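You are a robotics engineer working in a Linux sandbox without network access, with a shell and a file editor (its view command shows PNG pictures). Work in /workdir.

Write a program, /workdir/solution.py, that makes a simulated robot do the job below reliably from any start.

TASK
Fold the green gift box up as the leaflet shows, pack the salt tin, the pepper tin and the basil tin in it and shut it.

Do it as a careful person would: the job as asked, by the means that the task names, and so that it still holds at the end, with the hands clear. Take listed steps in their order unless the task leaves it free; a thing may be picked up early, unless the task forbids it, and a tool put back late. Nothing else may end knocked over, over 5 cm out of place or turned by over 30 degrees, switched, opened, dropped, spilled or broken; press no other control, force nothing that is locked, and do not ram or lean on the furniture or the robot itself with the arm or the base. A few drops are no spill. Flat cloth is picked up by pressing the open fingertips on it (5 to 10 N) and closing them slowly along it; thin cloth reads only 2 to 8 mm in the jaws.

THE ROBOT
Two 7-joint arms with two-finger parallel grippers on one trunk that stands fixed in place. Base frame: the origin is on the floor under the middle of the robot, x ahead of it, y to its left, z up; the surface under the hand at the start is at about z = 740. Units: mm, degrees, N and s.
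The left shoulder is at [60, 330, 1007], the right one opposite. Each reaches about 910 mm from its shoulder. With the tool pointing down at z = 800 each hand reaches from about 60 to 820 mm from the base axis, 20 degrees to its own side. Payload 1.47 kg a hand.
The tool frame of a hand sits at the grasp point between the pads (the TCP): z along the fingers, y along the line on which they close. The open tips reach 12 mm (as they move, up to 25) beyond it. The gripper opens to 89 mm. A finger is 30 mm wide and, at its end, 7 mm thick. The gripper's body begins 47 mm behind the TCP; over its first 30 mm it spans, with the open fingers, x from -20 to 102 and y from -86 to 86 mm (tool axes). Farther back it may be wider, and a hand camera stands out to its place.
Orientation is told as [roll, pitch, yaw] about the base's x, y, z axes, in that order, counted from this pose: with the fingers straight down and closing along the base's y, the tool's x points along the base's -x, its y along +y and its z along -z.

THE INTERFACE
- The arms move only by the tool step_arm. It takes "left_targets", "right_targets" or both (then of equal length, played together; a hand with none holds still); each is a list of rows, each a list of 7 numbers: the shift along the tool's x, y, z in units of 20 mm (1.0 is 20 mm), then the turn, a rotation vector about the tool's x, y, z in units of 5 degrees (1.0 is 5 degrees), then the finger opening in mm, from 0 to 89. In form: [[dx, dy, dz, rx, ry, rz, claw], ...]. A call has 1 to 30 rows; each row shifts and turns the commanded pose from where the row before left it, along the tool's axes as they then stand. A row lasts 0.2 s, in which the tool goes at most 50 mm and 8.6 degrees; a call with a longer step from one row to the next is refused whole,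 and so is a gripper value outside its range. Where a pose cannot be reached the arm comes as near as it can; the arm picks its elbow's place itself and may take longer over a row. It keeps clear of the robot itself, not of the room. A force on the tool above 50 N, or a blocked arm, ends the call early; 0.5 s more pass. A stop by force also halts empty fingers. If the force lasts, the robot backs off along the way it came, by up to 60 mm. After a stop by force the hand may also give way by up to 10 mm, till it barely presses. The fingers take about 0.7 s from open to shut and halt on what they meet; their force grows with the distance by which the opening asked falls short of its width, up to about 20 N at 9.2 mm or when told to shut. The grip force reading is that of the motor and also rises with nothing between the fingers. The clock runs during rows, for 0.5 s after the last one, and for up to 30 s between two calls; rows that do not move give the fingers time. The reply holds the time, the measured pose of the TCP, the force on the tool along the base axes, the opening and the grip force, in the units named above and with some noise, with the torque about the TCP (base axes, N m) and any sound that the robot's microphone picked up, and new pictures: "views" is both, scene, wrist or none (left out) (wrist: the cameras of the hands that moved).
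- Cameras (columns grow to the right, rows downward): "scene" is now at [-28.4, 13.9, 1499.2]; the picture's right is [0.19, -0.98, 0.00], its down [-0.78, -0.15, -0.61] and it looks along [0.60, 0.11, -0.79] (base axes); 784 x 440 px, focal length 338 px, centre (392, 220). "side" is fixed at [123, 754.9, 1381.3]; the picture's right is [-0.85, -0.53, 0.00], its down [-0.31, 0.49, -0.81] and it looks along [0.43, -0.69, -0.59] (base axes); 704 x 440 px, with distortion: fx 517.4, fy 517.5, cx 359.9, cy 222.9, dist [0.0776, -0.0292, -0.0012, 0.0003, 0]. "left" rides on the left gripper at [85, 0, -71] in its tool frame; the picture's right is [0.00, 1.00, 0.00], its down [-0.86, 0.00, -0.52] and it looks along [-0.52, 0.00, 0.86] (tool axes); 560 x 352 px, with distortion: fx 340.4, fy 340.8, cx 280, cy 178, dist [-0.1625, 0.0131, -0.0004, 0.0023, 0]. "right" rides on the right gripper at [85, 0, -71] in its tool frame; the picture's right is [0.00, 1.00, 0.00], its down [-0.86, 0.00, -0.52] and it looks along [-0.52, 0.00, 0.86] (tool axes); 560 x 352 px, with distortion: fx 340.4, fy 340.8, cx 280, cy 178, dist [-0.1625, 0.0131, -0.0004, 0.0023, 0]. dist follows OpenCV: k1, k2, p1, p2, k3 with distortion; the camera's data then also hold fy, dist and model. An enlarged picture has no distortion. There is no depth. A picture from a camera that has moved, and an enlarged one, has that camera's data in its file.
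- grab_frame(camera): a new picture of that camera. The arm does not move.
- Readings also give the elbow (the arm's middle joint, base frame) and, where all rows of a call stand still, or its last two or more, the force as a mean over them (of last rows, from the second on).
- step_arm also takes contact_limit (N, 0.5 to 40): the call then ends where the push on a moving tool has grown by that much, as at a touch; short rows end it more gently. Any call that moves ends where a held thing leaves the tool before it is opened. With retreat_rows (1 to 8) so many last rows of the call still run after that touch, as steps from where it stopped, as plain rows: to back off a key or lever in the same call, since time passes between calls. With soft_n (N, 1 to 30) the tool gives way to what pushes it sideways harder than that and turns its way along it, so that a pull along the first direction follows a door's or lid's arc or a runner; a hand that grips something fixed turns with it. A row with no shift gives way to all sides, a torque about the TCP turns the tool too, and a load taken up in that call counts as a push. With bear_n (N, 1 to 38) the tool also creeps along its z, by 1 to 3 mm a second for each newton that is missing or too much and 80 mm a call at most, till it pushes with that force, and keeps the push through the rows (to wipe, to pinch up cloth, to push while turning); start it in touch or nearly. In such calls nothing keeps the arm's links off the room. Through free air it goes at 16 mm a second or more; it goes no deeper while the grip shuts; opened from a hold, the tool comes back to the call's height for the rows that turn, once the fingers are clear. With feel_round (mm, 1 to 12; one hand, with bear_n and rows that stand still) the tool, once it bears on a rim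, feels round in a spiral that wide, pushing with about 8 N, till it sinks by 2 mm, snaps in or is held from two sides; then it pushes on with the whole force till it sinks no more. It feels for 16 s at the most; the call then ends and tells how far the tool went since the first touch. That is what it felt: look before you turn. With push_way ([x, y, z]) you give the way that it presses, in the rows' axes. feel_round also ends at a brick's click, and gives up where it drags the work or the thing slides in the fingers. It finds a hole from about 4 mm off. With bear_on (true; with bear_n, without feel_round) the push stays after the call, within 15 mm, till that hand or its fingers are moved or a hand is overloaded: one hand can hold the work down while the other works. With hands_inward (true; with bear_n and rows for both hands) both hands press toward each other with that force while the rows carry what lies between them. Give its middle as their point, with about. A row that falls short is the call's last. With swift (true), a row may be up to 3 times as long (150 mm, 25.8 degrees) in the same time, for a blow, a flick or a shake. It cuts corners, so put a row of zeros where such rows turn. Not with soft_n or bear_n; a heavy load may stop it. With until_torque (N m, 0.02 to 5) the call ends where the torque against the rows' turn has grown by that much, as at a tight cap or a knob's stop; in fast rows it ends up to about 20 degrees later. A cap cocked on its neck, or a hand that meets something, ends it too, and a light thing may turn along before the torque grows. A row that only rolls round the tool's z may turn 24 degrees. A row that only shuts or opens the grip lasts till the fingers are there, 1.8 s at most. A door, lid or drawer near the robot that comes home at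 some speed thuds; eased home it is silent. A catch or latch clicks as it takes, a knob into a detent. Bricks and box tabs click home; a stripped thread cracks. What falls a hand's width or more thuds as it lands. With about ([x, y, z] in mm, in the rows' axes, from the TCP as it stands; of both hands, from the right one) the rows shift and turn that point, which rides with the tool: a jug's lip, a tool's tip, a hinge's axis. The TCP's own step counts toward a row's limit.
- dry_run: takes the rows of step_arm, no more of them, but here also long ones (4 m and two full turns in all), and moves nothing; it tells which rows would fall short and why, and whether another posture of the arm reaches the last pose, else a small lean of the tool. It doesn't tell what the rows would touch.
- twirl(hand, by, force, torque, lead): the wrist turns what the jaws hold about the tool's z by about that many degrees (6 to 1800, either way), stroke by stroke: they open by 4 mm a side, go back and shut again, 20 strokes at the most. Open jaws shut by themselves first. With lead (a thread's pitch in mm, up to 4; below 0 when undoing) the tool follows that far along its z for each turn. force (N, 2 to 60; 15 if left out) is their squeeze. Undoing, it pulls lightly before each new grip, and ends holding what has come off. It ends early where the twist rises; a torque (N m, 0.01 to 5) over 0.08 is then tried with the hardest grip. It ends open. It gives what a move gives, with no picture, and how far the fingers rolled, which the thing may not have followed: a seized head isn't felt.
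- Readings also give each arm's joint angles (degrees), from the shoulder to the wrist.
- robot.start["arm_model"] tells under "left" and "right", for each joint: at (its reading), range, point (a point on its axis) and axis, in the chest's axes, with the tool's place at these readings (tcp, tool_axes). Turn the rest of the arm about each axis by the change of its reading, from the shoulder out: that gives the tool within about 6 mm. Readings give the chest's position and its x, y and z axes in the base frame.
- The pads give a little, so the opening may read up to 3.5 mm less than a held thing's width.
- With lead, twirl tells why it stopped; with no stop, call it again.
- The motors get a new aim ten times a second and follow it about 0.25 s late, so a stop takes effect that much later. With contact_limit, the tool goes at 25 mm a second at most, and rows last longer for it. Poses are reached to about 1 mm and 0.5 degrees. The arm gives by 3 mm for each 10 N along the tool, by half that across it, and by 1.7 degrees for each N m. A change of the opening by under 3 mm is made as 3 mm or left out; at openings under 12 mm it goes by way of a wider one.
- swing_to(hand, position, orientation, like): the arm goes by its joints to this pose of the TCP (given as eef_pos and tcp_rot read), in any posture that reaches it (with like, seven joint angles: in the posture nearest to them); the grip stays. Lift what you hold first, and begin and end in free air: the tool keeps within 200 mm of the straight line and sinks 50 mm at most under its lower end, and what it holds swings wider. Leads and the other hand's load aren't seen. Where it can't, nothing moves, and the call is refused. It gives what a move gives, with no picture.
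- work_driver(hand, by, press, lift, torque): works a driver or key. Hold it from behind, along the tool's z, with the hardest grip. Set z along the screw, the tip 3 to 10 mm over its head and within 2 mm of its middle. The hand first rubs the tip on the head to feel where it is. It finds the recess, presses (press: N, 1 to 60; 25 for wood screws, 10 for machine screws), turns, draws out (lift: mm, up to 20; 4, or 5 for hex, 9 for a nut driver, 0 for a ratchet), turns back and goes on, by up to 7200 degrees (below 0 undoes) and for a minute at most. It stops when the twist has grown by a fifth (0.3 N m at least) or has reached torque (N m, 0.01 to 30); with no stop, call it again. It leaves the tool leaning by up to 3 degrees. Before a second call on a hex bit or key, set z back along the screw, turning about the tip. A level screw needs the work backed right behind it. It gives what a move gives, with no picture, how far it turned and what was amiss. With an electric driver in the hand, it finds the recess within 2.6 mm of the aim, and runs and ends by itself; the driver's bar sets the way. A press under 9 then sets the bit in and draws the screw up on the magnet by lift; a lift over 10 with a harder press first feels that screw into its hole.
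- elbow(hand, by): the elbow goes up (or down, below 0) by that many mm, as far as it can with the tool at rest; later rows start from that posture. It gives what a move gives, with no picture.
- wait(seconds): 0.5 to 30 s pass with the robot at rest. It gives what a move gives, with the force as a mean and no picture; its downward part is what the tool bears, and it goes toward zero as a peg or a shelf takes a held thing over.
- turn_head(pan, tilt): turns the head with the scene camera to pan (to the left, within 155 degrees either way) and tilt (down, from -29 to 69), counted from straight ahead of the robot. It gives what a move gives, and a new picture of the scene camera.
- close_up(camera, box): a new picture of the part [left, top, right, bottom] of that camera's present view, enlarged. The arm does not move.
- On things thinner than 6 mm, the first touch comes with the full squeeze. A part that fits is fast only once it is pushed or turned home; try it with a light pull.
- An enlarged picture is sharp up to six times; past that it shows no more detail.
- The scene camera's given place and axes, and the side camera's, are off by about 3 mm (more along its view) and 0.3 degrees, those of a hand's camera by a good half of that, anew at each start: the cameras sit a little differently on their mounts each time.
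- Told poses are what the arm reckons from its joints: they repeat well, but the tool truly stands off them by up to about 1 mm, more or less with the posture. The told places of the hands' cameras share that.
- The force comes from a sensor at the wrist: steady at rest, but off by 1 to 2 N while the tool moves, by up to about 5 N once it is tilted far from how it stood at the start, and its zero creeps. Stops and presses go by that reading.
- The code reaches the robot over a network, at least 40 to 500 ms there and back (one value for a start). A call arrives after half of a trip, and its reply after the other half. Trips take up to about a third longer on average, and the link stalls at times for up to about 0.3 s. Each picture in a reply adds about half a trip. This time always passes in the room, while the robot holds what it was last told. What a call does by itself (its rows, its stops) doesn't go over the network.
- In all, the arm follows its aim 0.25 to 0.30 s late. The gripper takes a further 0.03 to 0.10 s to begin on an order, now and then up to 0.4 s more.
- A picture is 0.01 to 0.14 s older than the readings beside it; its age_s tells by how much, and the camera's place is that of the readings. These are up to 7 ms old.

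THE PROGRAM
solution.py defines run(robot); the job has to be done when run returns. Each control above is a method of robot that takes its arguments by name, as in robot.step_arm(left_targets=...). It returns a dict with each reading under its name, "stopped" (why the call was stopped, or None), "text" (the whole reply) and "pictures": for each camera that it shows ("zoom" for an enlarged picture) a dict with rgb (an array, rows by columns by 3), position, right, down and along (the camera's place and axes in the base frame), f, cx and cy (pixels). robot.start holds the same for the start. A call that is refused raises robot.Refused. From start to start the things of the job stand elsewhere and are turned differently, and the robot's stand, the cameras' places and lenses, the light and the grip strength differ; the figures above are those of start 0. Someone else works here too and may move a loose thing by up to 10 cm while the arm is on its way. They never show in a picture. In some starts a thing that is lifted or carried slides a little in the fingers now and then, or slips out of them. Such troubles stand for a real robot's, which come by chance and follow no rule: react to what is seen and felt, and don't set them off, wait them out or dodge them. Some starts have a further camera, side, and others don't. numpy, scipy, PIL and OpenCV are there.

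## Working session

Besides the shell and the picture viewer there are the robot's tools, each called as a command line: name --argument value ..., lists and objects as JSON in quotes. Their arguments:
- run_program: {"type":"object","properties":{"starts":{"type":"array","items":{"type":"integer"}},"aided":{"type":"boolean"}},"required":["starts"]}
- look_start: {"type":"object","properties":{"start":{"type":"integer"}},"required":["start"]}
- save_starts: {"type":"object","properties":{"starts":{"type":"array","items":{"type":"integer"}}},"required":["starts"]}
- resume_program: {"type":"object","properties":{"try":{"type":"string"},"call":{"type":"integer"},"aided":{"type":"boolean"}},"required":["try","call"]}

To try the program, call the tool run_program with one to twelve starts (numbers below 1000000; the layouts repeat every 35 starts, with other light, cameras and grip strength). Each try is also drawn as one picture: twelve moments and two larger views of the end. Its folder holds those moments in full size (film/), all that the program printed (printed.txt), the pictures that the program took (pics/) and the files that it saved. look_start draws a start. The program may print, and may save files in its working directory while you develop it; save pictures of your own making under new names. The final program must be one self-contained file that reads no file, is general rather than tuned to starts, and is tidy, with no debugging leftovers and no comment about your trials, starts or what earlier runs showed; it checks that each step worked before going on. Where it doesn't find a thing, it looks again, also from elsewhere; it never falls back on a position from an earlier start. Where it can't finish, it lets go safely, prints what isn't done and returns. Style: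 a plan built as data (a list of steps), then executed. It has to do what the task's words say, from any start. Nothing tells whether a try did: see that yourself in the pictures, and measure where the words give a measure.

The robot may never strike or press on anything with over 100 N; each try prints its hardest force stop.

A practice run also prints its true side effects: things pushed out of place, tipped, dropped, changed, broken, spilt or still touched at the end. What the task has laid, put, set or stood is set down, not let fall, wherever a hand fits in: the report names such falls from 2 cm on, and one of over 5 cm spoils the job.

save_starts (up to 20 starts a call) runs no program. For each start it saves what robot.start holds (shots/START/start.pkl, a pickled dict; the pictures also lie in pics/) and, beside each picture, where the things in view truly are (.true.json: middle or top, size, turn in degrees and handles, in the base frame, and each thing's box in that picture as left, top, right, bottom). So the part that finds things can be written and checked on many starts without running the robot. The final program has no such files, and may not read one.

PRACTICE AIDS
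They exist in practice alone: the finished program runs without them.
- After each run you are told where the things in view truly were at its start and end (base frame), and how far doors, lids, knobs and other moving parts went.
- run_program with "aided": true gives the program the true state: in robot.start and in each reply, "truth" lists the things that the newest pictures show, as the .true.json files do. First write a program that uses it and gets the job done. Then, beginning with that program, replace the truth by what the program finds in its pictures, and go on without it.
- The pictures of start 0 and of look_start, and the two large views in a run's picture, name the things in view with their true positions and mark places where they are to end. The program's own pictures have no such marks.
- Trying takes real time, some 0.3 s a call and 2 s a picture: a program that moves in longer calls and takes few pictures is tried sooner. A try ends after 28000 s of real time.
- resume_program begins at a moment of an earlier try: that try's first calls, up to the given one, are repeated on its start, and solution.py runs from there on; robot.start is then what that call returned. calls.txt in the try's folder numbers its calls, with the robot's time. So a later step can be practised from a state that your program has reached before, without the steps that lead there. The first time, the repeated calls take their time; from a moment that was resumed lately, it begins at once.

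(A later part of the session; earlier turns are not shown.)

```bash
cd /workdir; cat src/e_table.py src/f_fold.py
```

```text
# ---------------------------------------------------------------- moving tins

TIN_OPENING = 60


def nearer_hand(place):
    return LEFT if place.y > 0 else RIGHT


def tin_grip(hand, place, pitch=0):
    """The grip across a tin on the table, the hand pitched toward its camera's side."""
    yaw = wrap(place.yaw + SIGN[hand] * 60, 180) - SIGN[hand] * 60
    return table_pose(hand, place.points(Z * 2.5), from_rpy(0, -pitch, yaw), 40).opened(28)


def pick_tin(job, hand, tin, pitch=0):
    """Finds a tin anew with the hand's camera from close above it, and lifts it."""
    arms = job.arms
    for _ in range(3):
        expected = job.tins[tin]
        arms.approach(hand, tin_grip(hand, expected, pitch).backed(100).opened(TIN_OPENING), 200)
        view = job.hand_view(hand)
        place = spot_tin(view, tin, (expected.x - 130, expected.x + 130, expected.y - 130, expected.y + 130))
        job.tins[tin] = place = place and fit_tin(view, tin, place)
        if not place:
            raise Trouble(f"the {tin} tin is not where it was")
        if apart(place, expected) < 20:
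            break
    arms.take(hand, tin_grip(hand, place, pitch), TIN_OPENING, 30, 0, ONE_TIN)
    arms.shift(hand, Z * 35, step=15)
    arms.check_hold(hand, ONE_TIN)


def set_down(arms, hand, pose, gap):
    """Lowers a held tin till it touches, and lets go of it."""
    arms.move(hand, pose.moved(Z * 20).opened(arms.aim[hand].gap), step=20)
    arms.check_hold(hand, ONE_TIN)
    arms.shift(hand, -Z * 25, contact_limit=2)
    arms.grip(hand, gap)
    arms.shift(hand, Z * 25, step=12)


def clearance(tin, points):
    outside = np.maximum(abs(tin.local(points)[:, :2]) - TIN_SIZE[:2] / 2, 0)
    return np.linalg.norm(outside, axis=1).min()


def free_spot(job, hand, tin, busy):
    """The nearest spot in easy reach that is clear of the busy points and of the other tins."""
    front, left, right = job.table
    others = [job.tins[other] for other in TINS if other != tin and other not in job.packed]
    spots = [Place(x, y, 0) for x in span(front + 55, front + 410, 15) for y in span(right + 40, left - 40, 10)]
    for margin in (28, 14):
        for spot in sorted(spots, key=lambda spot: apart(spot, job.tins[tin])):
            if (nearer_hand(spot) == hand and 270 < norm(from_shoulder(hand, spot)) < 690
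                    and all(apart(spot, other) > 95 for other in others) and clearance(spot, busy) > margin):
                return spot
    raise Trouble(f"there is no room for the {tin} tin")


def park_tin(job, tin, busy):
    hand = nearer_hand(job.tins[tin])
    goal = free_spot(job, hand, tin, busy)
    pick_tin(job, hand, tin)
    job.arms.move(hand, tin_grip(hand, goal).moved(Z * 35), step=25)
    set_down(job.arms, hand, tin_grip(hand, goal), TIN_OPENING)
    job.tins[tin] = goal
    job.arms.lift(hand, 120)


# ---------------------------------------------------------------- moving the flat blank

NOTCH = vec(134.5, 55, 0)


def turning_place(table, yaw):
    rim = Place(0, 0, yaw).points(BLANK_RIM)
    return Place(min(570, table.front + 200, table.front + 440 - rim[:, 0].max()), table.work.y - 60 * sin(yaw), yaw)


def cage_poses(hand, places, diagonal, slack):
    """Shut fingers in a notch between an ear and a side wall, going and turning with the blank."""
    toward = vec(1, diagonal, 0)
    toward *= -SIGN[hand] * np.sign(places[0].axes[1] @ (toward * NOTCH))
    turn = -SIGN[hand] * (places[-1].yaw - places[0].yaw)
    yaw = -SIGN[hand] * np.clip(65, -10 - min(turn, 0), 135 - max(turn, 0))
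    axes = places[0].axes.T @ from_rpy(0, 0, yaw)
    spot = toward * (NOTCH + abs(axes[:, :2]) @ (16, 6.3) + slack)
    return [table_pose(hand, place.points(spot), place.axes @ axes, 0) for place in places]


def next_leg(table, start, goal):
    """The diagonal to cage the blank by, and the places to which that hold takes it."""
    legs = []
    for diagonal in (1, -1):
        slant = wrap(start.yaw + 24 * diagonal, 180)
        turn = np.clip(slant + wrap(-start.yaw), -70, 70) - slant
        left_over = abs(wrap(start.yaw + turn))
        way = [turning_place(table, yaw) for yaw in wrap(start.yaw) + span(0, turn, 10) if abs(yaw) > 25]
        way = np.array([start._replace(yaw=wrap(start.yaw)), *way, *([goal] if left_over < 1 else [])])
        places = [Place(*way[0])]
        for a, b in zip(way, way[1:]):
            count = int(max(norm(b[:2] - a[:2]) / 12, abs(b[2] - a[2]) / 3)) + 2
            places += [Place(*values) for values in np.linspace(a, b, count)[1:]]
        cost = left_over + 5 * max(0, abs(slant) - 70) + abs(slant) / 100
        for hand in HANDS:
            spot = cage_poses(hand, [start], diagonal, 14)[0].point
            cost += 2 * max(0, table.front - spot[0]) + max(0, norm(from_shoulder(hand, spot)) - 720)
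        legs.append((cost, diagonal, places))
    return min(legs)[1:]


def busy_points(job):
    """Points of the table that the blank will sweep or the hands will need while folding."""
    table, place = job.table, job.place
    points = [table.work.points([(u, v, 0) for u in span(-232, 232, 25) for v in span(-230, 55, 25)]),
              table.flat.points(BLANK_RIM)]
    for _ in range(3):
        diagonal, places = next_leg(table, place, table.flat)
        for step in places[::2]:
            points += [step.points(BLANK_RIM), step.points([(153 * u, 73 * u * diagonal, 0) for u in (-1, 1)])]
        place = places[-1]
    return np.vstack(points)


def tins_in_the_way(job):
    busy = busy_points(job)
    return [tin for tin in TINS if clearance(job.tins[tin], busy) < 6]


def make_room(job):
    busy = busy_points(job)
    for tin in tins_in_the_way(job):
        park_tin(job, tin, busy)


def room_made(job):
    job.look()
    job.find_tins(TINS)
    return not tins_in_the_way(job)


def shift_blank(job, goal):
    """Cages the blank between two fingertips and slides it a leg of the way to its goal."""
    arms, slack = job.arms, 8 if job.calibrated else 14
    diagonal, places = next_leg(job.table, job.place, getattr(job.table, goal))
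    ways = {hand: [cage_poses(hand, places, diagonal, (u, slack, 0))[0] for u in (slack, 2)]
            + cage_poses(hand, places, diagonal, 2) for hand in HANDS}
    arms.play({hand: [way[0].moved(Z * 90), way[0].moved(Z * 30)] for hand, way in ways.items()}, loose=True)
    for hand, way in ways.items():
        if arms.move(hand, way[0].moved(-Z * 4), contact_limit=2):
            height = arms.aim[hand].point[2] - way[0].point[2]
            if height > 8:
                raise Trouble(f"the {hand} hand met something beside the blank")
            ways[hand] = [pose.moved(Z * (height - 0.8)) for pose in way]
    arms.play(ways, loose=True)
    arms.play({hand: [arms.aim[hand].moved(Z * 80)] for hand in HANDS}, loose=True)
    job.place = places[-1]


def blank_placed(job, goal):
    job.look()
    return apart(job.place, getattr(job.table, goal)) < (10 if job.calibrated else 25) and abs(wrap(job.place.yaw)) < 4


# ---------------------------------------------------------------- front wall, back wall and ears

def fold_front(job):
    """Gets a fingertip under the jutting front wall and bends it over while the floor is held."""
    arms, holder, side = job.arms, job.side(LEFT), job.side(RIGHT)

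    def pose_at(angle):
        along, inward = vec(0, -cos(angle), sin(angle)), vec(0, sin(angle), cos(angle))
        if angle < 56:
            edge = vec(35, -54, CARD / 2) + along * 62.5 - inward * CARD / 2
            return side.pose(edge + 24 * vec(0, sin(25), -cos(25)), side.lean(90, 12, -25),
                             facing=(0, cos(25), sin(25)))
        tip = vec(35, -54, CARD / 2) + along * np.interp(angle, (55, 90), (40, 50)) - inward * CARD / 2
        return side.pose(tip, side.lean(90, 12, np.interp(angle, (55, 110), (-35, -17))), facing=Y)

    start = max(0, job.angles["front"] - 20) if job.angles["front"] > 45 else 0
    arms.hold_down(LEFT, holder.pose((15, 25, CARD), holder.lean(90, 20, 25), facing=-Z), 22, 120)
    arms.approach(RIGHT, pose_at(start).moved(side.way(0, -18, -9)), 60)
    arms.move(RIGHT, pose_at(start).moved(-Z * 9), step=10)
    arms.bend(RIGHT, pose_at, start, job.top_angle("front", 150, 88), 60)
    arms.rest(RIGHT)
    arms.shift(LEFT, Z * 25, step=6)


def front_grip(side, wall=90, out=30):
    """The grip on the front wall, from above and leant out to the hand's side."""
    up = vec(0, -cos(wall), sin(wall))
    return side.pose(vec(38, -54, CARD / 2) + up * 33, side.tool(-up * cos(out) - X * sin(out), -X))


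def hold_front(job, hand, goal=None, out=30):
    """Takes the front wall, sets it upright and slides the box by it to a place."""
    arms = job.arms
    arms.take(hand, front_grip(job.side(hand), job.angles["front"], out), 40, 55, 140)
    job.place = goal or job.table.work
    arms.move(hand, front_grip(job.side(hand), 90, out).moved(Z), front_grip(job.side(hand), 90, out), step=15)
    arms.check_hold(hand, ONE_CARD)


def centre_box(job):
    """Brings the box back to its place if it has been moved."""
    if apart(job.place, job.table.work) > 25 or abs(wrap(job.place.yaw)) > 8:
        hand = nearer_hand(job.place)
        hold_front(job, hand, out=0)
        job.arms.release(hand, 30, 70)
        job.arms.rest(hand)
        job.look()


def lid_hinge(wall, pull=0):
    """Where the lid's crease is, as (v, z), with the back wall at an angle."""
    return vec(54 + 63 * cos(wall) - pull, CARD / 2 + 63 * sin(wall))


def wing_grip(side, hinge, slope):
    """The grip on a flat lid wing from the side, the lid rising at slope from its crease."""
    along = vec(0, cos(slope), sin(slope))
    return side.pose(vec(88, *hinge) + along * 55, side.tool(-X, along))


def upright_grip(side, wall, lid):
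    return wing_grip(side, lid_hinge(wall), wall + lid)


def hold_wing(job, hand):
    job.arms.take(hand, upright_grip(job.side(hand), job.angles["back"], job.angles["lid"]), 85, 87, 230)


def lift_back(job):
    """Rolls the box so that a wing comes off the table, takes it, and draws the back wall up."""
    arms, wall, lid = job.arms, job.angles["back"], job.angles["lid"]
    hold_front(job, LEFT, job.table.flat, out=0)

    def side(hand, roll):
        return Side(hand, rolled(job.place, LEFT, roll, 135))

    grip = upright_grip(side(RIGHT, 28), wall, lid)
    arms.approach(RIGHT, grip.backed(87).opened(60), 200)
    arms.move(LEFT, *[front_grip(side(LEFT, roll), out=0) for roll in span(4, 28, 4)])
    arms.check_hold(LEFT, ONE_CARD)
    arms.slide_on(RIGHT, grip)
    way = [(28 - 22 * t, vec(-54 + 171 * cos(16.4 * t), CARD / 2 + 171 * sin(16.4 * t)), 28 * t)
           for t in np.linspace(0.15, 1, 7)]
    way += [(6, vec(v, 49.6), slope) for v, slope in ((104, 31), (98, 36), (94, 44), (91, 52))]
    way += [(max(0, 18.5 - angle / 4), lid_hinge(angle, 2.5) + (0, 1), angle + 8) for angle in range(56, 105, 6)]
    way = [row for row in way if row[2] >= wall]
    arms.play({LEFT: [front_grip(side(LEFT, roll), out=0) for roll, _, _ in way],
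               RIGHT: [wing_grip(side(RIGHT, roll), hinge, slope) for roll, hinge, slope in way]}, step=15)
    arms.check_hold(RIGHT, ONE_CARD)
    arms.release(LEFT, 30, 50)
    arms.shift(LEFT, job.side(LEFT).way(200, -60, 40))


def fold_back(job):
    arms = job.arms
    if job.angles["back"] < 55:
        lift_back(job)
    else:
        hold_wing(job, RIGHT)
    side = job.side(RIGHT)
    arms.bend(RIGHT, lambda wall: upright_grip(side, wall, np.interp(wall, (104, 140), (8, 4))),
              104, job.top_angle("back", 142, 80), 90, dwell=20)
    arms.check_hold(RIGHT, ONE_CARD)
    arms.release(RIGHT, 70, 87)


def fold_ear(job, hand, wall, first_top):
    """Sweeps an ear inward with the shut fingers; the back one is reached from under the wing."""
    arms, side, name = job.arms, job.side(hand), f"{hand} {wall} ear"
    toward, stand = (1, job.angles["back"]) if wall == "back" else (-1, 90)
    up, inward = vec(0, toward * cos(stand), sin(stand)), vec(0, -toward * sin(stand), cos(stand))

    def pose_at(angle):
        along, facing = X * cos(angle) + inward * sin(angle), inward * cos(angle) - X * sin(angle)
        u, v, _ = vec(85, toward * 54, 0) + up * 20 + along * 36 - facing * CARD / 2
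        axes = (side.lean(30, np.interp(angle, (20, 50), (50, 35)), -22) if wall == "back"
                else side.lean(90, 8, np.interp(angle, (0, 90, 130), (-12, 0, 8))))
        return side.pose((u, v, 20), axes, facing=facing)

    start, aside = (-25, side.way(60, 0, 30)) if wall == "back" else (-48, 0)
    arms.approach(hand, pose_at(start).moved(aside), 170)
    arms.bend(hand, pose_at, start, job.top_angle(name, first_top, 88), 70)
    arms.shift(hand, side.way(30, 0, 0))
    arms.shift(hand, side.way(50, 0, 90))


EAR_RANGE = (78, 100)


def fold_ears(job, hand):
    hold_front(job, OTHER[hand])
    for wall, first_top in (("back", 156), ("front", 148)):
        if job.angles[f"{hand} {wall} ear"] < EAR_RANGE[0]:
            fold_ear(job, hand, wall, first_top)
    job.arms.rest(hand)
    job.arms.release(OTHER[hand], 30, 75)


# ---------------------------------------------------------------- the double side walls

SIDE_HINGE = vec(88.3, 0, CARD / 2)


def side_finger(side, point, facing, lean, gap, back=0):
    """The upper finger's leading edge at a point, the hand leant outward and toward the robot."""
    upper, shaft = vec(-cos(lean), 0, sin(lean)), vec(sin(lean), 0, cos(lean))
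    tip = point - upper * (gap / 2 + 6.5 * (upper @ facing > 0)) + shaft * 16 * sin(back) + Y * (4 + 0.6 * back)
    return side.pose(tip, side.lean(0, lean) @ turn_about(Y, -back), gap)


def lifting(side, angle):
    """Shut fingers under the far end of the whole side, which stands at an angle."""
    along, inward = vec(cos(angle), 0, sin(angle)), vec(-sin(angle), 0, cos(angle))
    end = SIDE_HINGE + along * 131 - inward * CARD / 2
    tip = end - 27 * (vec(sin(45), 0, cos(45)) if angle < 45 else along)
    return side_finger(side, tip, inward, np.interp(angle, (45, 80), (45, 60)), 0)


def curling(side, angle):
    """One finger keeps the outer wall upright while the other turns the inner wall in by angle."""
    top = np.interp(angle, (0, 80), (0, 66))
    along, inward = vec(-sin(angle), 0, cos(angle)), vec(-cos(angle), 0, -sin(angle))
    tip = (SIDE_HINGE + Z * 63 + vec(-sin(top), 0, cos(top)) * 6.9
           + along * np.interp(angle, (90, 170), (36, 46)) - inward * CARD / 2)
    lean = min(60, 90 - angle / 2)
    gap = (89.6 - tip[0]) / cos(lean) if angle >= 60 else 70
    return side_finger(side, tip, inward, lean, gap, np.interp(angle, (100, 160), (0, 30)))


def straddling(side, u):
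    """Wide open fingers about a creased side that has sprung back, the lower one at u."""
    return side_finger(side, vec(u - 62.2, 0, 100), -Z, 45, 88)


def wall_grip(side, gap=0, height=22):
    return side.pose((85, 22, height), side.lean(0, 0, -30), gap)


def hold_wall(job, hand):
    job.arms.take(hand, wall_grip(job.side(hand)), 30, 75, 200, DOUBLE_WALL)


def raise_side(job, hand, held_at):
    """Stands a side up. To get under a flat one, the other hand, holding at held_at, tilts the box."""
    arms, side, holder = job.arms, job.side(hand), OTHER[hand]
    if job.angles[f"{hand} outer"] > 35:
        arms.approach(hand, straddling(side, 140).moved(side.way(40, 0, 40)), 200)
        arms.move(hand, straddling(side, 140), straddling(side, 90), curling(side, 100), step=15)
        return
    start = min(max(15, job.angles[f"{hand} outer"] - 10), 20)
    arms.approach(hand, lifting(side, start).moved(side.way(25, 0, 8)), 140)
    arms.move(holder, *[held_at(Side(holder, rolled(job.place, holder, roll, 89))) for roll in (3, 6, 9, 11)])
    arms.move(hand, lifting(side, start), step=15)
    arms.move(holder, *[held_at(Side(holder, rolled(job.place, holder, roll, 89))) for roll in (8, 4, 0)])
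    arms.move(hand, *[lifting(side, angle) for angle in span(20, 90, 5)])
    arms.move(hand, *[curling(side, angle) for angle in (0, 0, *span(0, 100, 10))], step=10)


def curl(job, hand, start, end):
    job.arms.move(hand, *[curling(job.side(hand), angle) for angle in span(start, end, 8)], step=10)


def leave_sprung(job, hand):
    side = job.side(hand)
    job.arms.move(hand, straddling(side, 90), straddling(side, 140), step=20)
    job.arms.shift(hand, side.way(50, 0, 60))


def crease_side(job, hand):
    """Creases a side's three folds, so that it stays up and can be taken again from above."""
    hold_front(job, OTHER[hand])
    raise_side(job, hand, front_grip)
    curl(job, hand, 100, 168)
    job.arms.wait(3)
    curl(job, hand, 168, 100)
    leave_sprung(job, hand)
    job.angles.update({f"{hand} outer": 50, f"{hand} top": 50, f"{hand} inner": 45})
    job.arms.rest(hand)
    job.arms.release(OTHER[hand], 30, 75)


def press_home(job, hand):
    """Curls the inner wall in and presses the double wall down till both its tabs have clicked."""
    arms, side = job.arms, job.side(hand)
    for _ in range(3):
        wanted = arms.clicks + 2
        curl(job, hand, 100, 172)
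        arms.move(hand, *[wall_grip(side, 9.5, 25)] * 3, step=4)
        for force in (14, 20, 25, 30, 35):
            arms.press(hand, force)
            if arms.clicks >= wanted:
                break
        arms.grip(hand, 14)
        arms.press(hand, 27, rows=6)
        arms.move(hand, wall_grip(side, 14), step=4)
        if arms.clicks >= wanted:
            break
        curl(job, hand, 172, 100)
    else:
        leave_sprung(job, hand)
        raise Trouble(f"the {hand} wall's tabs did not click")
    arms.release(hand, 26, 100)
    home = ["front", "back"] + [name for name in PANELS if name.startswith(hand) and "wing" not in name]
    job.angles.update(dict.fromkeys(home, 90))
    job.loose -= set(home)
    job.latched.add(hand)


def latch_first_side(job, hand):
    """The other hand holds a wing, and sets the back wall upright before the side closes over its ear."""
    arms, holder = job.arms, OTHER[hand]
    centre_box(job)
    hold_wing(job, holder)
    arms.move(holder, upright_grip(job.side(holder), 79, 6), step=8)
    raise_side(job, hand, lambda side: upright_grip(side, 79, 6))
    curl(job, hand, 100, 165)
    curl(job, hand, 165, 100)
    arms.move(holder, upright_grip(job.side(holder), 91, 2), step=5)
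    arms.check_hold(holder, ONE_CARD)
    press_home(job, hand)
    arms.rest(hand)
    arms.release(holder, 70, 87)


def latch_second_side(job, hand):
    centre_box(job)
    hold_wall(job, OTHER[hand])
    raise_side(job, hand, wall_grip)
    press_home(job, hand)
    job.arms.rest(hand)
    job.arms.release(OTHER[hand], 26, 100)


def bend_lid_back(job, hand):
    """Bends the lid back, out of the way of the hands."""
    arms = job.arms
    centre_box(job)
    side = job.side(hand)
    hold_wall(job, OTHER[hand])
    hold_wing(job, hand)
    top = job.top_angle("lid", -40, -16)
    arms.bend(hand, lambda lid: upright_grip(side, 90, lid), job.angles["lid"], top, -16, dwell=3)
    arms.release(hand, 60, 87)
    arms.rest(hand)
    arms.release(OTHER[hand], 26, 100)
```

```bash
cd /workdir; cat src/g_lid.py src/h_plan.py dev/hook.py dev/build.py dev/tr.sh dev/sub.py
```

```text
# ---------------------------------------------------------------- the lid's flaps

LID_HINGE = vec(0, 52.5, 64)


def lid_axes(angle):
    """Along the lid and its inward normal, at an angle that is 0 upright and 90 shut."""
    return vec(0, -sin(angle), cos(angle)), vec(0, -cos(angle), -sin(angle))


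def tuck_grip(side, lid, tuck, out):
    """The grip on the tuck flap from its free edge, the fingertips out mm from its crease."""
    along, flap = lid_axes(lid)[0], lid_axes(lid + tuck)[0]
    return side.pose(LID_HINGE + X * 25 + along * 105 + flap * out, side.tool(-flap - X * tan(22), -X))


def fold_wing(job, hand):
    """Sweeps a wing inward with level fingers while the other hand holds the lid by its top."""
    arms, holder, lid = job.arms, OTHER[hand], job.angles["lid"]
    centre_box(job)
    side = job.side(hand)
    along, inward = lid_axes(lid)

    def pose_at(angle):
        flap, facing = X * cos(angle) + inward * sin(angle), inward * cos(angle) - X * sin(angle)
        tip = LID_HINGE + X * 77 + along * 60 + flap * 38 - facing * CARD / 2
        return side.pose(tip, side.tool(-X, along), facing=facing)

    arms.take(holder, tuck_grip(job.side(holder), lid, 0, -6), 50, 82, 0)
    arms.approach(hand, pose_at(-22).moved(side.way(50, 0, 0)), 230)
    arms.bend(hand, pose_at, -22, job.top_angle(f"{hand} wing", 149, 90), 70)
    arms.shift(hand, side.way(70, 0, 0))
    arms.rest(hand)
    arms.release(holder, 40, 82)


def fold_tuck(job, hand):
    arms, holder = job.arms, OTHER[hand]
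    centre_box(job)
    side, other, lid, start = job.side(hand), job.side(holder), job.angles["lid"], job.angles["tuck"]
    top = min(job.top_angle("tuck", 118, 62), 130)

    def pose_at(angle):
        return tuck_grip(side, np.interp(angle, (max(start, 30), top), (lid, -25)), angle, 20)

    arms.hold_down(holder, other.pose((85.5, -10, 65.6), other.lean(20, 35), facing=-Z), 18, 160)
    arms.take(hand, pose_at(start), 50, 55, 250)
    arms.bend(hand, pose_at, start, top, 65, dwell=3)
    arms.release(hand, 40, 55)
    job.angles["tuck"] = 60
    arms.rest(hand)
    arms.shift(holder, Z * 25, step=6)


# ---------------------------------------------------------------- packing

PITCH = 12
TIN_ROW = ((-25, -49), (3, -9), (41, None))


def pack_tin(job, tin):
    """Sets a tin down in the box where the fingers have room, and pushes it along into the row."""
    arms = job.arms
    centre_box(job)
    job.find_tins([name for name in TINS if name not in job.packed])
    hand = nearer_hand(job.tins[tin])
    if not arms.reaches(hand, tin_grip(hand, job.tins[tin], PITCH).backed(100), tin_grip(hand, job.tins[tin], PITCH)):
        park_tin(job, tin, job.place.points([(u, v, 0) for u in span(-190, 190, 25) for v in span(-250, 300, 25)]))
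    pick_tin(job, hand, tin, PITCH)
    side, (spot, end) = job.side(hand), TIN_ROW[len(job.packed)]

    def inside(u, gap, height):
        lean = np.sign(u) * np.interp(abs(u), (25, 41), (0, 7))
        return side.pose((SIGN[hand] * u, 2, height), side.lean(0, -SIGN[hand] * lean, -PITCH), gap)

    def entry(pose):
        """The way in from the hand's own side, past the wing, over the wall and down."""
        over = pose.moved(side.way(0, -25, 80))
        return [over.moved(side.way(210 - SIGN[hand] * spot, 0, 0)), over, pose.moved(side.way(0, -3, 45))]

    pose = inside(spot, 40, 9).opened(arms.aim[hand].gap)
    arms.approach(hand, entry(pose)[0], 60)
    arms.check_hold(hand, ONE_TIN)
    arms.move(hand, *entry(pose)[1:], step=25)
    set_down(arms, hand, pose, 46)
    if end is not None:
        arms.move(hand, inside(spot, 46, 45), inside(spot + 36, 0, 45), inside(spot + 36, 0, 45))
        arms.move(hand, inside(spot + 36, 0, 12), contact_limit=4)
        arms.move(hand, inside(end + 26.5, 0, 12), inside(end + 31, 0, 12), step=8)
        pose = arms.aim[hand]
    arms.move(hand, *entry(pose.opened(arms.aim[hand].gap))[::-1], step=25)


def tin_packed(job, tin):
    job.look()
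    x, y, _ = job.place
    spot = spot_tin(job.box_view(), tin, (x - 55, x + 55, y - 85, y + 85), CARD)
    if spot:
        job.packed.append(tin)
    return bool(spot)


# ---------------------------------------------------------------- shutting

def lid_fingers(side, lid, radius, lean=0, gap=89):
    """One finger on the lid's back, radius from its crease, and the other toward the robot."""
    along, inward = lid_axes(lid)
    tip = LID_HINGE - X * 20 + along * radius + inward * 0.5 - vec(0, cos(lean), sin(lean)) * gap / 2
    return side.pose(tip, side.lean(90, 0, -lean), gap)


def lid_pinch(side, lid, tuck):
    """The fingers squeezing the lid and its tuck flap toward each other like a V."""
    (along, inward), (flap, under) = lid_axes(lid), lid_axes(lid + tuck)
    across = along * (105 - 72) + flap * 40 - (under + inward) * 0.5
    return lid_fingers(side, lid, 72, np.degrees(np.arctan2(-across[2], -across[1])), norm(across))


def shut_lid(job, hand):
    """Tips the lid forward, bends the tuck flap in behind the front wall, and presses the lid home.

    The other hand's fingertip keeps the box from sliding, first in front of it, then behind it.
    """
    arms, helper = job.arms, OTHER[hand]
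    centre_box(job)
    side, other = job.side(hand), job.side(helper)
    front_stop = other.pose((58, -55.3, 54), other.lean(65, 62, -45), facing=Y)
    back_stop = other.pose((50, 55.3, 35), other.lean(115, 55, 35), facing=-Y)

    def off(stop, u, v):
        return stop.moved(other.way(u, v, u / 9))

    def tipping(lid):
        return lid_fingers(side, lid, np.interp(lid, (-30, 0, 50), (104, 94, 72)), np.interp(lid, (30, 55), (0, -12)))

    start = min(-30, job.angles["lid"] - 12)
    arms.approach(helper, off(front_stop, 60, -25), 150)
    arms.move(helper, off(front_stop, 0, -25), front_stop, step=12)
    arms.approach(hand, tipping(start), 250)
    arms.move(hand, *map(tipping, span(start, 55, 5)), step=12)
    arms.move(helper, off(front_stop, 0, -25), off(front_stop, 90, -35), off(back_stop, 90, 20), off(back_stop, 0, 20))
    arms.move(helper, back_stop, step=8)
    arms.move(hand, *[lid_fingers(side, 55, 72, -12, gap) for gap in span(89, 66, 3.2)])
    arms.move(hand, *[lid_pinch(side, 55, tuck) for tuck in (*span(61, 116, 7), 116)], step=12)
    arms.move(hand, *[lid_pinch(side, lid, 116) for lid in (58, 61, 61, 64, 67, 67)], step=12)
    arms.move(hand, *[lid_fingers(side, 67, 72, 36 * (1 - t), 42 + 28 * t) for t in np.linspace(0, 1, 10)])
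    arms.move(hand, *[lid_fingers(side, lid, 76, gap=70) for lid in span(68, 91, 2)], step=12)
    arms.wait(3)
    arms.move(hand, *[lid_fingers(side, lid, 76, gap=70) for lid in (88, 84, 78, 70, 60)], step=12)
    job.angles.update({"lid": 90, "tuck": 90})
    arms.move(helper, off(back_stop, 0, 20), off(back_stop, 90, 20))


# ---------------------------------------------------------------- the plan

Step = namedtuple("Step", "name action check arguments", defaults=[()])
TRIES = 4


def stands(ranges):
    """A check that looks whether each named crease stands within its (low, high) angles."""
    def check(job, *_):
        job.look(ranges)
        return all(low <= job.angles[name] <= high for name, (low, high) in ranges.items())
    return check


def ears_stand(job, hand):
    return stands({f"{hand} {wall} ear": EAR_RANGE for wall in ("front", "back")})(job)


def side_creased(job, hand):
    job.look([f"{hand} {part}" for part in ("outer", "top", "inner")])
    return job.angles[f"{hand} outer"] > 35


def side_latched(job, hand):
    if hand in job.latched:
        job.look(["lid"])
    else:
        side_creased(job, hand)
    return hand in job.latched


PLAN = [
    Step("find the blank and the tins", survey, lambda job: len(job.tins) == len(TINS)),
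    Step("move tins out of the way", make_room, room_made),
    Step("turn the blank square", shift_blank, blank_placed, ("flat",)),
    Step("check the head camera against the hands'", calibrate, lambda job: job.calibrated),
    Step("pull the blank to the edge", shift_blank, blank_placed, ("edge",)),
    Step("fold the front wall up", fold_front, stands({"front": (76, 105)})),
    Step("fold the back wall up", fold_back, stands({"back": (72, 100), "lid": (-45, 45)})),
    Step("fold the left ears in", fold_ears, ears_stand, (LEFT,)),
    Step("fold the right ears in", fold_ears, ears_stand, (RIGHT,)),
    Step("fold the right side up", crease_side, side_creased, (RIGHT,)),
    Step("fold the left side up and latch it", latch_first_side, side_latched, (LEFT,)),
    Step("open the lid wide", bend_lid_back, stands({"lid": (-30, -8)}), (RIGHT,)),
    Step("latch the right side", latch_second_side, side_latched, (RIGHT,)),
    Step("fold the lid's right wing", fold_wing, stands({"right wing": (85, 110)}), (RIGHT,)),
    Step("fold the lid's left wing", fold_wing, stands({"left wing": (85, 110)}), (LEFT,)),
    Step("fold the tuck flap", fold_tuck, stands({"tuck": (50, 95), "lid": (-45, 0)}), (RIGHT,)),
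    *[Step(f"pack the {tin} tin", pack_tin, tin_packed, (tin,)) for tin in TINS],
    Step("shut the lid", shut_lid, stands({"lid": (86, 100)}), (LEFT,)),
]


def let_go(arms):
    """Sets down or lets go of whatever is held, and draws the hands back along their fingers."""
    for hand in HANDS:
        arms.aim[hand] = aim = arms.measured(hand, arms.aim[hand].gap)
        holding = arms.gap(hand) > aim.gap + ONE_CARD[0]
        if holding and arms.gap(hand) > ONE_TIN[0]:
            arms.shift(hand, Z * (TABLE_Z + 20 - aim.point[2]), contact_limit=3, loose=True)
        if holding:
            arms.grip(hand, min(arms.gap(hand) + 14, 89))
    for hand in HANDS:
        if arms.aim[hand].point[2] < TABLE_Z + 260:
            arms.move(hand, arms.aim[hand].backed(80), step=15, loose=True)


def carry_out(job, step):
    """Does a step, and again from what is then seen, till its check holds."""
    for _ in range(TRIES):
        try:
            try:
                step.action(job, *step.arguments)
            except Trouble as trouble:
                print(f"Trouble in '{step.name}': {trouble}")
                let_go(job.arms)
            job.arms.rest(*HANDS)
            if step.check(job, *step.arguments):
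                return True
        except Trouble as trouble:
            print(f"Could not check '{step.name}': {trouble}")
    return False


def run(robot):
    job = Job(robot)
    for number, step in enumerate(PLAN):
        if not carry_out(job, step):
            print("Not done: " + "; ".join(left.name for left in PLAN[number:]))
            return
    print("The box is folded, packed and shut.")


# ================================================================ DEV HOOK (never in the final program)
import pickle, time, traceback
FIRST, LAST = globals().get("FIRST", 0), globals().get("LAST", 99)
TRUE_NAMES = {"front": "front wall", "back": "back wall", "lid": "lid", "tuck": "tuck flap"}
for _s in HANDS:
    TRUE_NAMES.update({f"{_s} front ear": f"{_s} front ear", f"{_s} back ear": f"{_s} back ear", f"{_s} outer": f"{_s} outer wall",
                       f"{_s} top": f"{_s} wall top", f"{_s} inner": f"{_s} inner wall", f"{_s} wing": f"{_s} lid wing"})
SHORT = {n: "".join(w[0] for w in n.split()) if " " in n else n[:2] for n in TRUE_NAMES}
LOG = open("trace.txt", "w")
TRUTH, FRESH, COUNT = {}, set(), [0]
def log(*a): print(*a, file=LOG, flush=True)
def note(rep):
    if rep.get("truth"):
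        FRESH.clear()
    for t in rep.get("truth") or []:
        n = t["name"].replace("green gift box ", "").replace("green gift box", "box"); TRUTH[n] = t; FRESH.add(n)
def true_place():
    t = TRUTH.get("box"); return t and Place(*t["centre"][:2], wrap(t["yaw"] + 90))
def true_angles(): return {n: TRUTH[k]["now"] for n, k in TRUE_NAMES.items() if k in TRUTH and "now" in TRUTH[k]}
def r1(v): return np.round(np.array(v, float), 1).tolist()
_call = Arms.call
def call(self, control, **k):
    COUNT[0] += 1
    if COUNT[0] > globals().get("MAX_CALLS", 1100) or (self.reading.get("time_s") or 0) > 2000: raise SystemExit("dev limit")
    try: rep = _call(self, control, **k)
    except Trouble as e:
        log(f"  [{COUNT[0]}] {control} REFUSED {e}"); raise
    note(rep)
    st = [f.name for f in traceback.extract_stack()[:-1] if f.name not in ("call", "play", "move", "run", "carry_out", "<module>", "shift", "_run_code", "_run_module_as_main")][-2:]
    hs = [h for h in HANDS if f"{h}_targets" in k or k.get("hand") == h]
    ex = [l[max(0, l.find("(row")):][:110] for l in rep["text"].split("\n") if "short" in l or "heard" in l]
    if control in ("step_arm", "swing_to", "wait"):
        ta = true_angles()
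        log(f"  [{COUNT[0]}] t={rep.get('time_s')} {'/'.join(st)} " + " ".join(
            f"{h[0].upper()} p={np.round(rep[h+'_eef_pos']).astype(int).tolist()} F={np.round(rep[h+'_wrist_force']).astype(int).tolist()} g={rep[h+'_finger_gap']}" + (f" q={np.round(rep[h+'_joint angles']).astype(int).tolist()}" if hs else "") for h in (hs or HANDS)),
            (rep["stopped"] or "")[:60], *ex, "|", " ".join(f"{SHORT[n]}={a:.0f}" for n, a in ta.items() if abs(a) > 1.5 and TRUE_NAMES[n] in FRESH),
            ("@%d,%d,%d" % true_place()) if "box" in FRESH else "")
    else: log(f"  [{COUNT[0]}] {control}", *ex)
    return rep
Arms.call = call
_look = Job.look
LOOKS = []
def look(self, moved=()):
    t0 = time.process_time(); before = (tuple(self.place), dict(self.angles), set(self.loose))
    try: _look(self, moved)
    finally:
        tp, ta = true_place(), true_angles()
        LOOKS.append(dict(call=COUNT[0], before=before, moved=list(moved), place=tuple(self.place), angles=dict(self.angles), tp=tp and tuple(tp), ta=ta,
                          err=self.head_error, fresh=set(FRESH)))
        pickle.dump(LOOKS, open("looks.pkl", "wb"))
        log(f"LOOK [{COUNT[0]}] {r1(self.place)} err={tp and r1([self.place.x-tp.x, self.place.y-tp.y, wrap(self.place.yaw-tp.yaw)])}",
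            " ".join(f"{SHORT[n]}={self.angles[n]:.0f}/{ta.get(n, np.nan):.0f}{'' if TRUE_NAMES[n] in FRESH else '?'}" for n in TRUE_NAMES if n in self.loose), f"{time.process_time()-t0:.1f}s")
Job.look = look
_fit_tin = fit_tin
def fit_tin(view, tin, near, floor=0.0):
    p = _fit_tin(view, tin, near, floor); t = TRUTH.get(tin + " tin")
    log(f"TIN {tin} {p and r1(p)} err={p and t and r1([p.x-t['centre'][0], p.y-t['centre'][1], wrap(p.yaw-t['yaw'],180)])}")
    return p
def run(robot):
    note(robot.start); job = Job(robot)
    if FIRST:
        state = pickle.loads(STATE); job.__dict__.update(state)
        job.table, job.place = Table(*job.table), Place(*job.place); job.tins = {k: v and Place(*v) for k, v in job.tins.items()}
        job.head = View(job.arms.call("grab_frame", camera="scene")["pictures"]["scene"])
        COUNT[0] += OFFSET
    states = {}
    for number, step in enumerate(PLAN):
        if not FIRST <= number <= LAST: continue
        st = {k: v for k, v in job.__dict__.items() if k not in ("arms", "head")}
        st.update(table=job.table and tuple(job.table), place=job.place and tuple(job.place), tins={k: v and tuple(v) for k, v in job.tins.items()})
        states[number] = (COUNT[0], pickle.dumps(st)); pickle.dump(states, open("states.pkl", "wb"))
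        log(f"STEP {number} {step.name} (call {COUNT[0]}) table={job.table and r1(job.table)}")
        if not carry_out(job, step):
            print("Not done:", number, step.name); log("FAILED"); return
    log("END", COUNT[0]); print("ok", COUNT[0])
"""build.py            final program
build.py dev [LAST]                dev hook, from the start
build.py dev LAST RUN FIRST        dev hook, resumed at step FIRST of RUN (prints the call to resume from)"""
import sys, glob, pickle
s = "".join(open(f).read() for f in sorted(glob.glob("/workdir/src/*.py")))
a = sys.argv[1:]
if a:
    if len(a) > 1: s += f"\nLAST = {a[1]}\n"
    if len(a) > 2:
        d = glob.glob(f"/workdir/runs/{a[2]}*")[0]
        call, st = pickle.load(open(d + "/states.pkl", "rb"))[int(a[3])]
        s += f"FIRST, OFFSET, STATE = {a[3]}, {call}, {st!r}\n"; print("resume", d.split("/")[-1], call)
    s += open("/workdir/dev/hook.py").read()
open("/workdir/solution.py", "w").write(s); compile(s, "solution.py", "exec")
#!/bin/bash
# tr.sh RUN [pattern] [width] [lines]: summary of a run's trace
for d in /workdir/runs/$1*; do echo "== $(basename $d)"; grep -E "${2:-^[A-Z]|REFUSED|short|heard}" $d/trace.txt | cut -c1-${3:-190} | head -${4:-60}; done
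def sub(p,a,b,n=1):
    p='/workdir/src/'+p if '/' not in p else p
    s=open(p).read(); assert a in s,(p,a); open(p,'w').write(s.replace(a,b) if n==0 else s.replace(a,b,n))
def between(p,a,b,new):
    p='/workdir/src/'+p; s=open(p).read(); i=s.index(a); j=s.index(b,i) if b else len(s); open(p,'w').write(s[:i]+new+s[j:])
```

```bash
cd /workdir; awk '/^STEP 6/{f=1} f' runs/065_start5/trace.txt | cut -c1-260 | head -40; ls runs/065_start5 runs/065_start5/film; cat dev/off.py | head -80; cat dev/reach.py | head -60
```

```text
STEP 6 fold the back wall up (call 122) table=[288.0, 468.0, -482.0]
  [123] t=232.8 take/approach L p=[315, 35, 880] F=[0, -1, 0] g=40.0 q=[-88, 12, 138, 143, -16, 45, -29]  | fr=86 lfe=-12 rfe=-12 @376,-3,-1
  [124] t=233.8 take/approach L p=[315, 36, 853] F=[0, -1, 0] g=40.0 q=[-86, 9, 136, 145, -14, 40, -30]  | fr=86 lfe=-12 rfe=-12 @376,-3,-1
  [125] t=236.8 take/slide_on L p=[319, 35, 799] F=[0, -1, 0] g=40.0 q=[-83, -3, 133, 147, -1, 28, -40]  | fr=86 lfe=-12 rfe=-12 @376,-3,-1
  [126] t=238.6 slide_on/grip L p=[319, 35, 799] F=[0, 0, 0] g=2.9 q=[-83, -3, 133, 147, -1, 28, -40]  | fr=86 lfe=-12 rfe=-12 @376,-3,-1
  [127] t=240.0 slide_on/wait L p=[319, 35, 799] F=[0, 0, 0] g=2.9 R p=[440, -340, 1020] F=[0, 0, 0] g=0.0  | fr=86 lfe=-12 rfe=-12 @377,-3,-1
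  [128] t=242.0 lift_back/hold_front L p=[384, 34, 799] F=[0, 0, 0] g=2.9 q=[-95, -14, 138, 135, 16, 35, -60]  | fr=90 lfe=-12 rfe=-12 @438,-3,0
  [129] t=246.4 lift_back/approach R p=[610, -164, 939] F=[0, 0, 0] g=60.0 q=[-63, 67, 81, 108, -5, 48, 5]  | fr=90 lfe=-12 rfe=-12 @438,-3,0
  [130] t=247.7 lift_back/approach R p=[610, -163, 899] F=[0, 0, 0] g=60.0 q=[-62, 71, 78, 109, -7, 45, 3]  | fr=90 lfe=-12 rfe=-12 @438,-3,0
  [131] t=250.1 fold_back/lift_back L p=[384, 73, 837] F=[0, 0, 0] g=2.9 q=[-102, 4, 134, 149, 49, 27, -101]  | fr=89 lfe=-12 lo=12 lt=8 li=7 rfe=-12 @439,13,0
  [132] t=254.4 lift_back/slide_on R p=[610, -88, 857] F=[0, 0, 0] g=60.0 q=[-51, 73, 73, 109, -8, 34, 3]  | fr=89 lfe=-12 lo=12 lt=8 li=7 rfe=-12 @439,13,0
  [133] t=256.2 slide_on/grip R p=[610, -87, 857] F=[0, 0, 0] g=2.9 q=[-51, 73, 73, 109, -8, 34, 3]  | fr=90 lfe=-12 lo=11 lt=8 li=7 rfe=-12 @439,13,0
  [134] t=257.5 slide_on/wait L p=[384, 73, 838] F=[0, 0, 1] g=2.9 R p=[610, -87, 857] F=[0, 0, 0] g=2.9  | fr=90 lfe=-12 lo=11 lt=8 li=7 rfe=-12 @439,13,0
  [135] t=262.8 fold_back/lift_back L p=[382, 34, 799] F=[-5, 2, 4] g=3.2 q=[-97, -14, 140, 135, 15, 35, -59] R p=[455, -117, 856] F=[5, 0, 3] g=3.2 q=[-86, 104, 68, 139, -21, 33, -118]  | fr=91 ba=101 li=10 lfe=-12 rfe=-12 @436,-4,-1
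  [136] t=265.3 release/grip L p=[381, 34, 799] F=[0, 0, 0] g=30.1 q=[-96, -14, 140, 135, 14, 35, -58]  | fr=86 ba=98 li=14 lfe=-12 rfe=-12 rw=-3 @431,1,-3
  [137] t=266.5 lift_back/release L p=[384, 34, 848] F=[-1, 0, -1] g=30.1 q=[-92, -6, 135, 134, 6, 42, -52]  | fr=86 ba=97 li=14 tu=-6 lfe=-12 rfe=-12 ro=2 rw=-7 @437,4,-6
  [138] t=268.5 fold_back/lift_back L p=[324, 234, 888] F=[0, 0, 0] g=30.1 q=[-119, 43, 139, 159, -31, 59, -45]  | fr=86 ba=96 li=16 lfe=-12 rfe=-12 ro=2 rw=-5 @433,3,-5
  [139] t=271.4 fold_back/bend R p=[409, -117, 834] F=[0, 0, 0] g=2.9 q=[-94, 107, 60, 144, -29, 34, -146] stopped in row 11 (right hand): the arm was blocked (forearm | fr=86 ba=121 li=16 rfe=-12 @433,-5,0
  [140] t=273.1 let_go/grip R p=[409, -117, 834] F=[1, 0, 0] g=17.3 q=[-94, 107, 60, 144, -29, 34, -146]  | fr=86 ba=113 li=13 lfe=-12 rfe=-12 @419,-4,-6
  [141] t=275.1 let_go L p=[323, 234, 968] F=[0, 0, 0] g=30.1 q=[-117, 48, 146, 149, -26, 75, -45]  | fr=86 ba=110 li=13 rfe=-12 @416,-5,-9
  [142] t=277.1 let_go R p=[408, -197, 833] F=[0, 1, 0] g=17.6 q=[-105, 104, 62, 141, -25, 49, -149]  | fr=86 ba=105 li=13 rfe=-12 @402,-78,-8
  [143] t=278.3 rest/lift L p=[324, 234, 1020] F=[0, 0, 0] g=30.1 q=[-117, 48, 149, 141, -23, 83, -46]  | fr=86 ba=105 li=13 rfe=-12 @402,-78,-8
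  [144] t=280.2 rest L p=[441, 341, 1019] F=[0, 0, 0] g=30.1 q=[-104, 46, 122, 124, -37, 86, -98]  | fr=86 ba=105 li=13 rfe=-12 @402,-78,-9
  [145] t=281.3 rest L p=[440, 340, 1020] F=[0, 0, 0] g=30.1 q=[-103, 47, 122, 125, -38, 86, -97]  | fr=86 ba=105 li=13 rfe=-12 @402,-78,-9
  [146] t=283.1 rest/lift R p=[408, -197, 1019] F=[0, 0, -1] g=17.3 q=[-106, 101, 90, 150, -15, 47, -128]  | fr=85 ba=60 li=8 rfe=-12 @452,-115,12
  [147] t=286.4 rest R p=[440, -340, 1019] F=[0, 0, 0] g=16.8 q=[-107, 42, 124, 125, -34, 83, -101]  | fr=85 ba=54 li=7 rfe=-9 @424,-113,-2
  [148] t=287.5 rest R p=[440, -340, 1020] F=[0, 0, 0] g=16.8 q=[-106, 44, 123, 125, -36, 84, -100]  | fr=85 ba=54 li=7 rfe=-9 @424,-113,-2
  [149] close_up
  [150] close_up
  [151] close_up
LOOK [151] [424.5, -113.6, -1.4] err=[0.5, -0.6, 0.6] fr=86/85 ba=57/54 li=0/7 3.0s
  [152] t=295.5 take/approach R p=[538, -316, 969] F=[0, 0, -1] g=84.8 q=[-87, 71, 77, 112, 21, 69, -77]  | fr=85 ba=54 li=7 rfe=-9 @424,-113,-2
  [153] t=297.1 take/approach R p=[538, -316, 840] F=[0, 0, 0] g=84.8 q=[-81, 82, 65, 107, 13, 68, -86]  | fr=85 ba=54 li=7 rfe=-9 @424,-113,-2
  [154] t=301.4 take/slide_on R p=[540, -229, 840] F=[0, 0, 0] g=84.8 q=[-76, 82, 66, 115, 16, 55, -88]  | fr=85 ba=54 li=7 rfe=-9 @424,-113,-2
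  [155] t=303.6 slide_on/grip R p=[540, -229, 840] F=[0, 0, 0] g=2.9 q=[-76, 82, 66, 115, 16, 54, -88]  | fr=85 ba=53 li=4 rfe=-9 @422,-113,-2
  [156] t=304.9 slide_on/wait L p=[440, 340, 1020] F=[0, 0, 0] g=30.1 R p=[540, -229, 840] F=[0, 0, 0] g=2.9  | fr=85 ba=53 li=4 rfe=-9 @422,-113,-2
  [157] t=310.2 fold_back/bend R p=[372, -222, 806] F=[0, 1, 1] g=2.9 q=[-112, 99, 57, 143, -23, 53, -171] stopped in row 23 (right hand): the arm was blocked (forearm | fr=85 ba=137 li=19 rfe=-9 rbe=-4 @417,-111,0
  [158] t=311.8 let_go/grip R p=[372, -222, 807] F=[0, -2, 2] g=17.3 q=[-112, 99, 57, 143, -23, 54, -171]  | fr=84 ba=136 li=15 rfe=-9 rbe=-3 @416,-110,0
  [159] t=313.8 let_go R p=[370, -302, 806] F=[0, 1, 3] g=16.8 q=[-117, 96, 61, 135, -19, 67, -173]  | fr=83 ba=134 li=14 rfe=-9 rbe=-2 rw=4 @393,-179,7
  [160] t=316.0 rest/lift R p=[371, -302, 1020] F=[0, 0, -1] g=17.6 q=[-123, 97, 92, 145, -5, 67, -149]  | fr=83 ba=73 li=9 rfe=-9 rw=5 @421,-208,19
runs/065_start5:
calls.txt
film
film.png
looks.pkl
pics
printed.txt
solution.py
states.pkl
trace.txt

runs/065_start5/film:
00_0s.png
01_16s.png
02_41s.png
03_61s.png
04_86s.png
05_109s.png
06_141s.png
07_168s.png
08_216s.png
09_256s.png
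10_320s.png
11_374s.png
import glob
for f in ['lib0','lib1','kin']: exec(open(f'/workdir/dev/{f}.py').read())
for f in sorted(glob.glob('/workdir/dev/s_*.py')): exec(open(f).read())
S=pickle.load(open('/workdir/shots/2/start.pkl','rb'))
K={h:Kin(S['arm_model'][h],S['chest position']) for h in('left','right')}
def sols(h,pose,n=40,seed=0):
    rng=np.random.default_rng(seed); k=K[h]; out=[]
    for i in range(n):
        q0=k.at+rng.normal(size=7)*V(60,30,60,20,60,30,90)
        q,e=k.ik(pose[0],pose[1],np.clip(q0,k.rng[:,0]+5,k.rng[:,1]-5))
        if e<.5: out.append(q)
    return out
def elbow(h,q): return K[h].fk(q)[2][3]
exec(open('/workdir/dev/geo.py').read())


# ---- dry-run every step's hand paths from the rest posture
class Rec(Arms):
    def __init__(s, real):
        s.real = real; s.aim = dict(real.aim); s.clicks = 0; s.segs = []; s.cur = {h: [] for h in HANDS}
    def play(s, poses, **k):
        for h, w in poses.items():
            s.cur[h] += list(w); s.aim[h] = w[-1]
        s.clicks += 1
        return k.get("contact_limit") in (2, 3)
    def wait(s, t): pass
    def check_hold(s, *a): pass
    def reaches(s, *a): return True
    def rest(s, *hands):
        for h in hands:
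            if s.cur[h]:
                s.lift(h, 280); s.segs.append((h, s.cur[h] + [s.real.aim[h]]))
            s.cur[h] = []; s.aim[h] = s.real.aim[h]
def thin(P, n=30):
    P = list(P)
    while len(P) > n:
        def cost(i):
            a, b, c = P[i - 1], P[i], P[i + 1]
            d = lambda x, y: norm(x.point - y.point) + 200 * norm(Rotation.from_matrix(x.axes.T @ y.axes).as_rotvec())
            return d(a, b) + d(b, c) - 0.9 * d(a, c)
        del P[min(range(1, len(P) - 1), key=cost)]
    return P
def run(robot):
    real = Arms(robot); real.rest(*HANDS); print([np.round(real.reading[h + "_joint angles"]).astype(int).tolist() for h in HANDS])
    for table in TABLES:
        table = Table(*table); print("TABLE", tuple(table))
        job = Job(robot); job.table = table; job.look = lambda *a: None; job.find_tins = lambda *a: None
        A = job.angles; after = {5: {"front": 88}, 6: {"back": 80, "lid": 7}, 11: {"lid": -16}}
        for n, step in enumerate(PLAN):
            if n < 5: continue
            job.arms = Rec(real); job.place = table.edge if n in (5, 6) else table.flat if n == 7 else table.work
            if n in (16, 17, 18):
                job.tins[step.arguments[0]] = Place(500, 300 if n == 16 else -300, 0)
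                globals()["pick_tin"] = lambda job, hand, tin, pitch=0: job.arms.approach(hand, tin_grip(hand, job.tins[tin], pitch).moved(Z * 35), 200)
            step.action(job, *step.arguments); job.arms.rest(*HANDS); A.update(after.get(n, {}))
            if n in (16, 17, 18): job.packed.append(step.arguments[0])
            for h, P in job.arms.segs:
                P = thin(P)
                try: t = real.call("dry_run", **{f"{h}_targets": real.targets(h, P)})["text"]
                except Trouble as e: t = "short " + str(e)
                if "short" in t:
                    m = re.search(r"row (\d+)", t); i = int(m[1]) - 1 if m else 0
                    print(n, h, len(P), np.round(P[i].point).astype(int).tolist(), np.round(to_rpy(P[i].axes)).astype(int).tolist(), t.replace("\n", " ")[:230])
```

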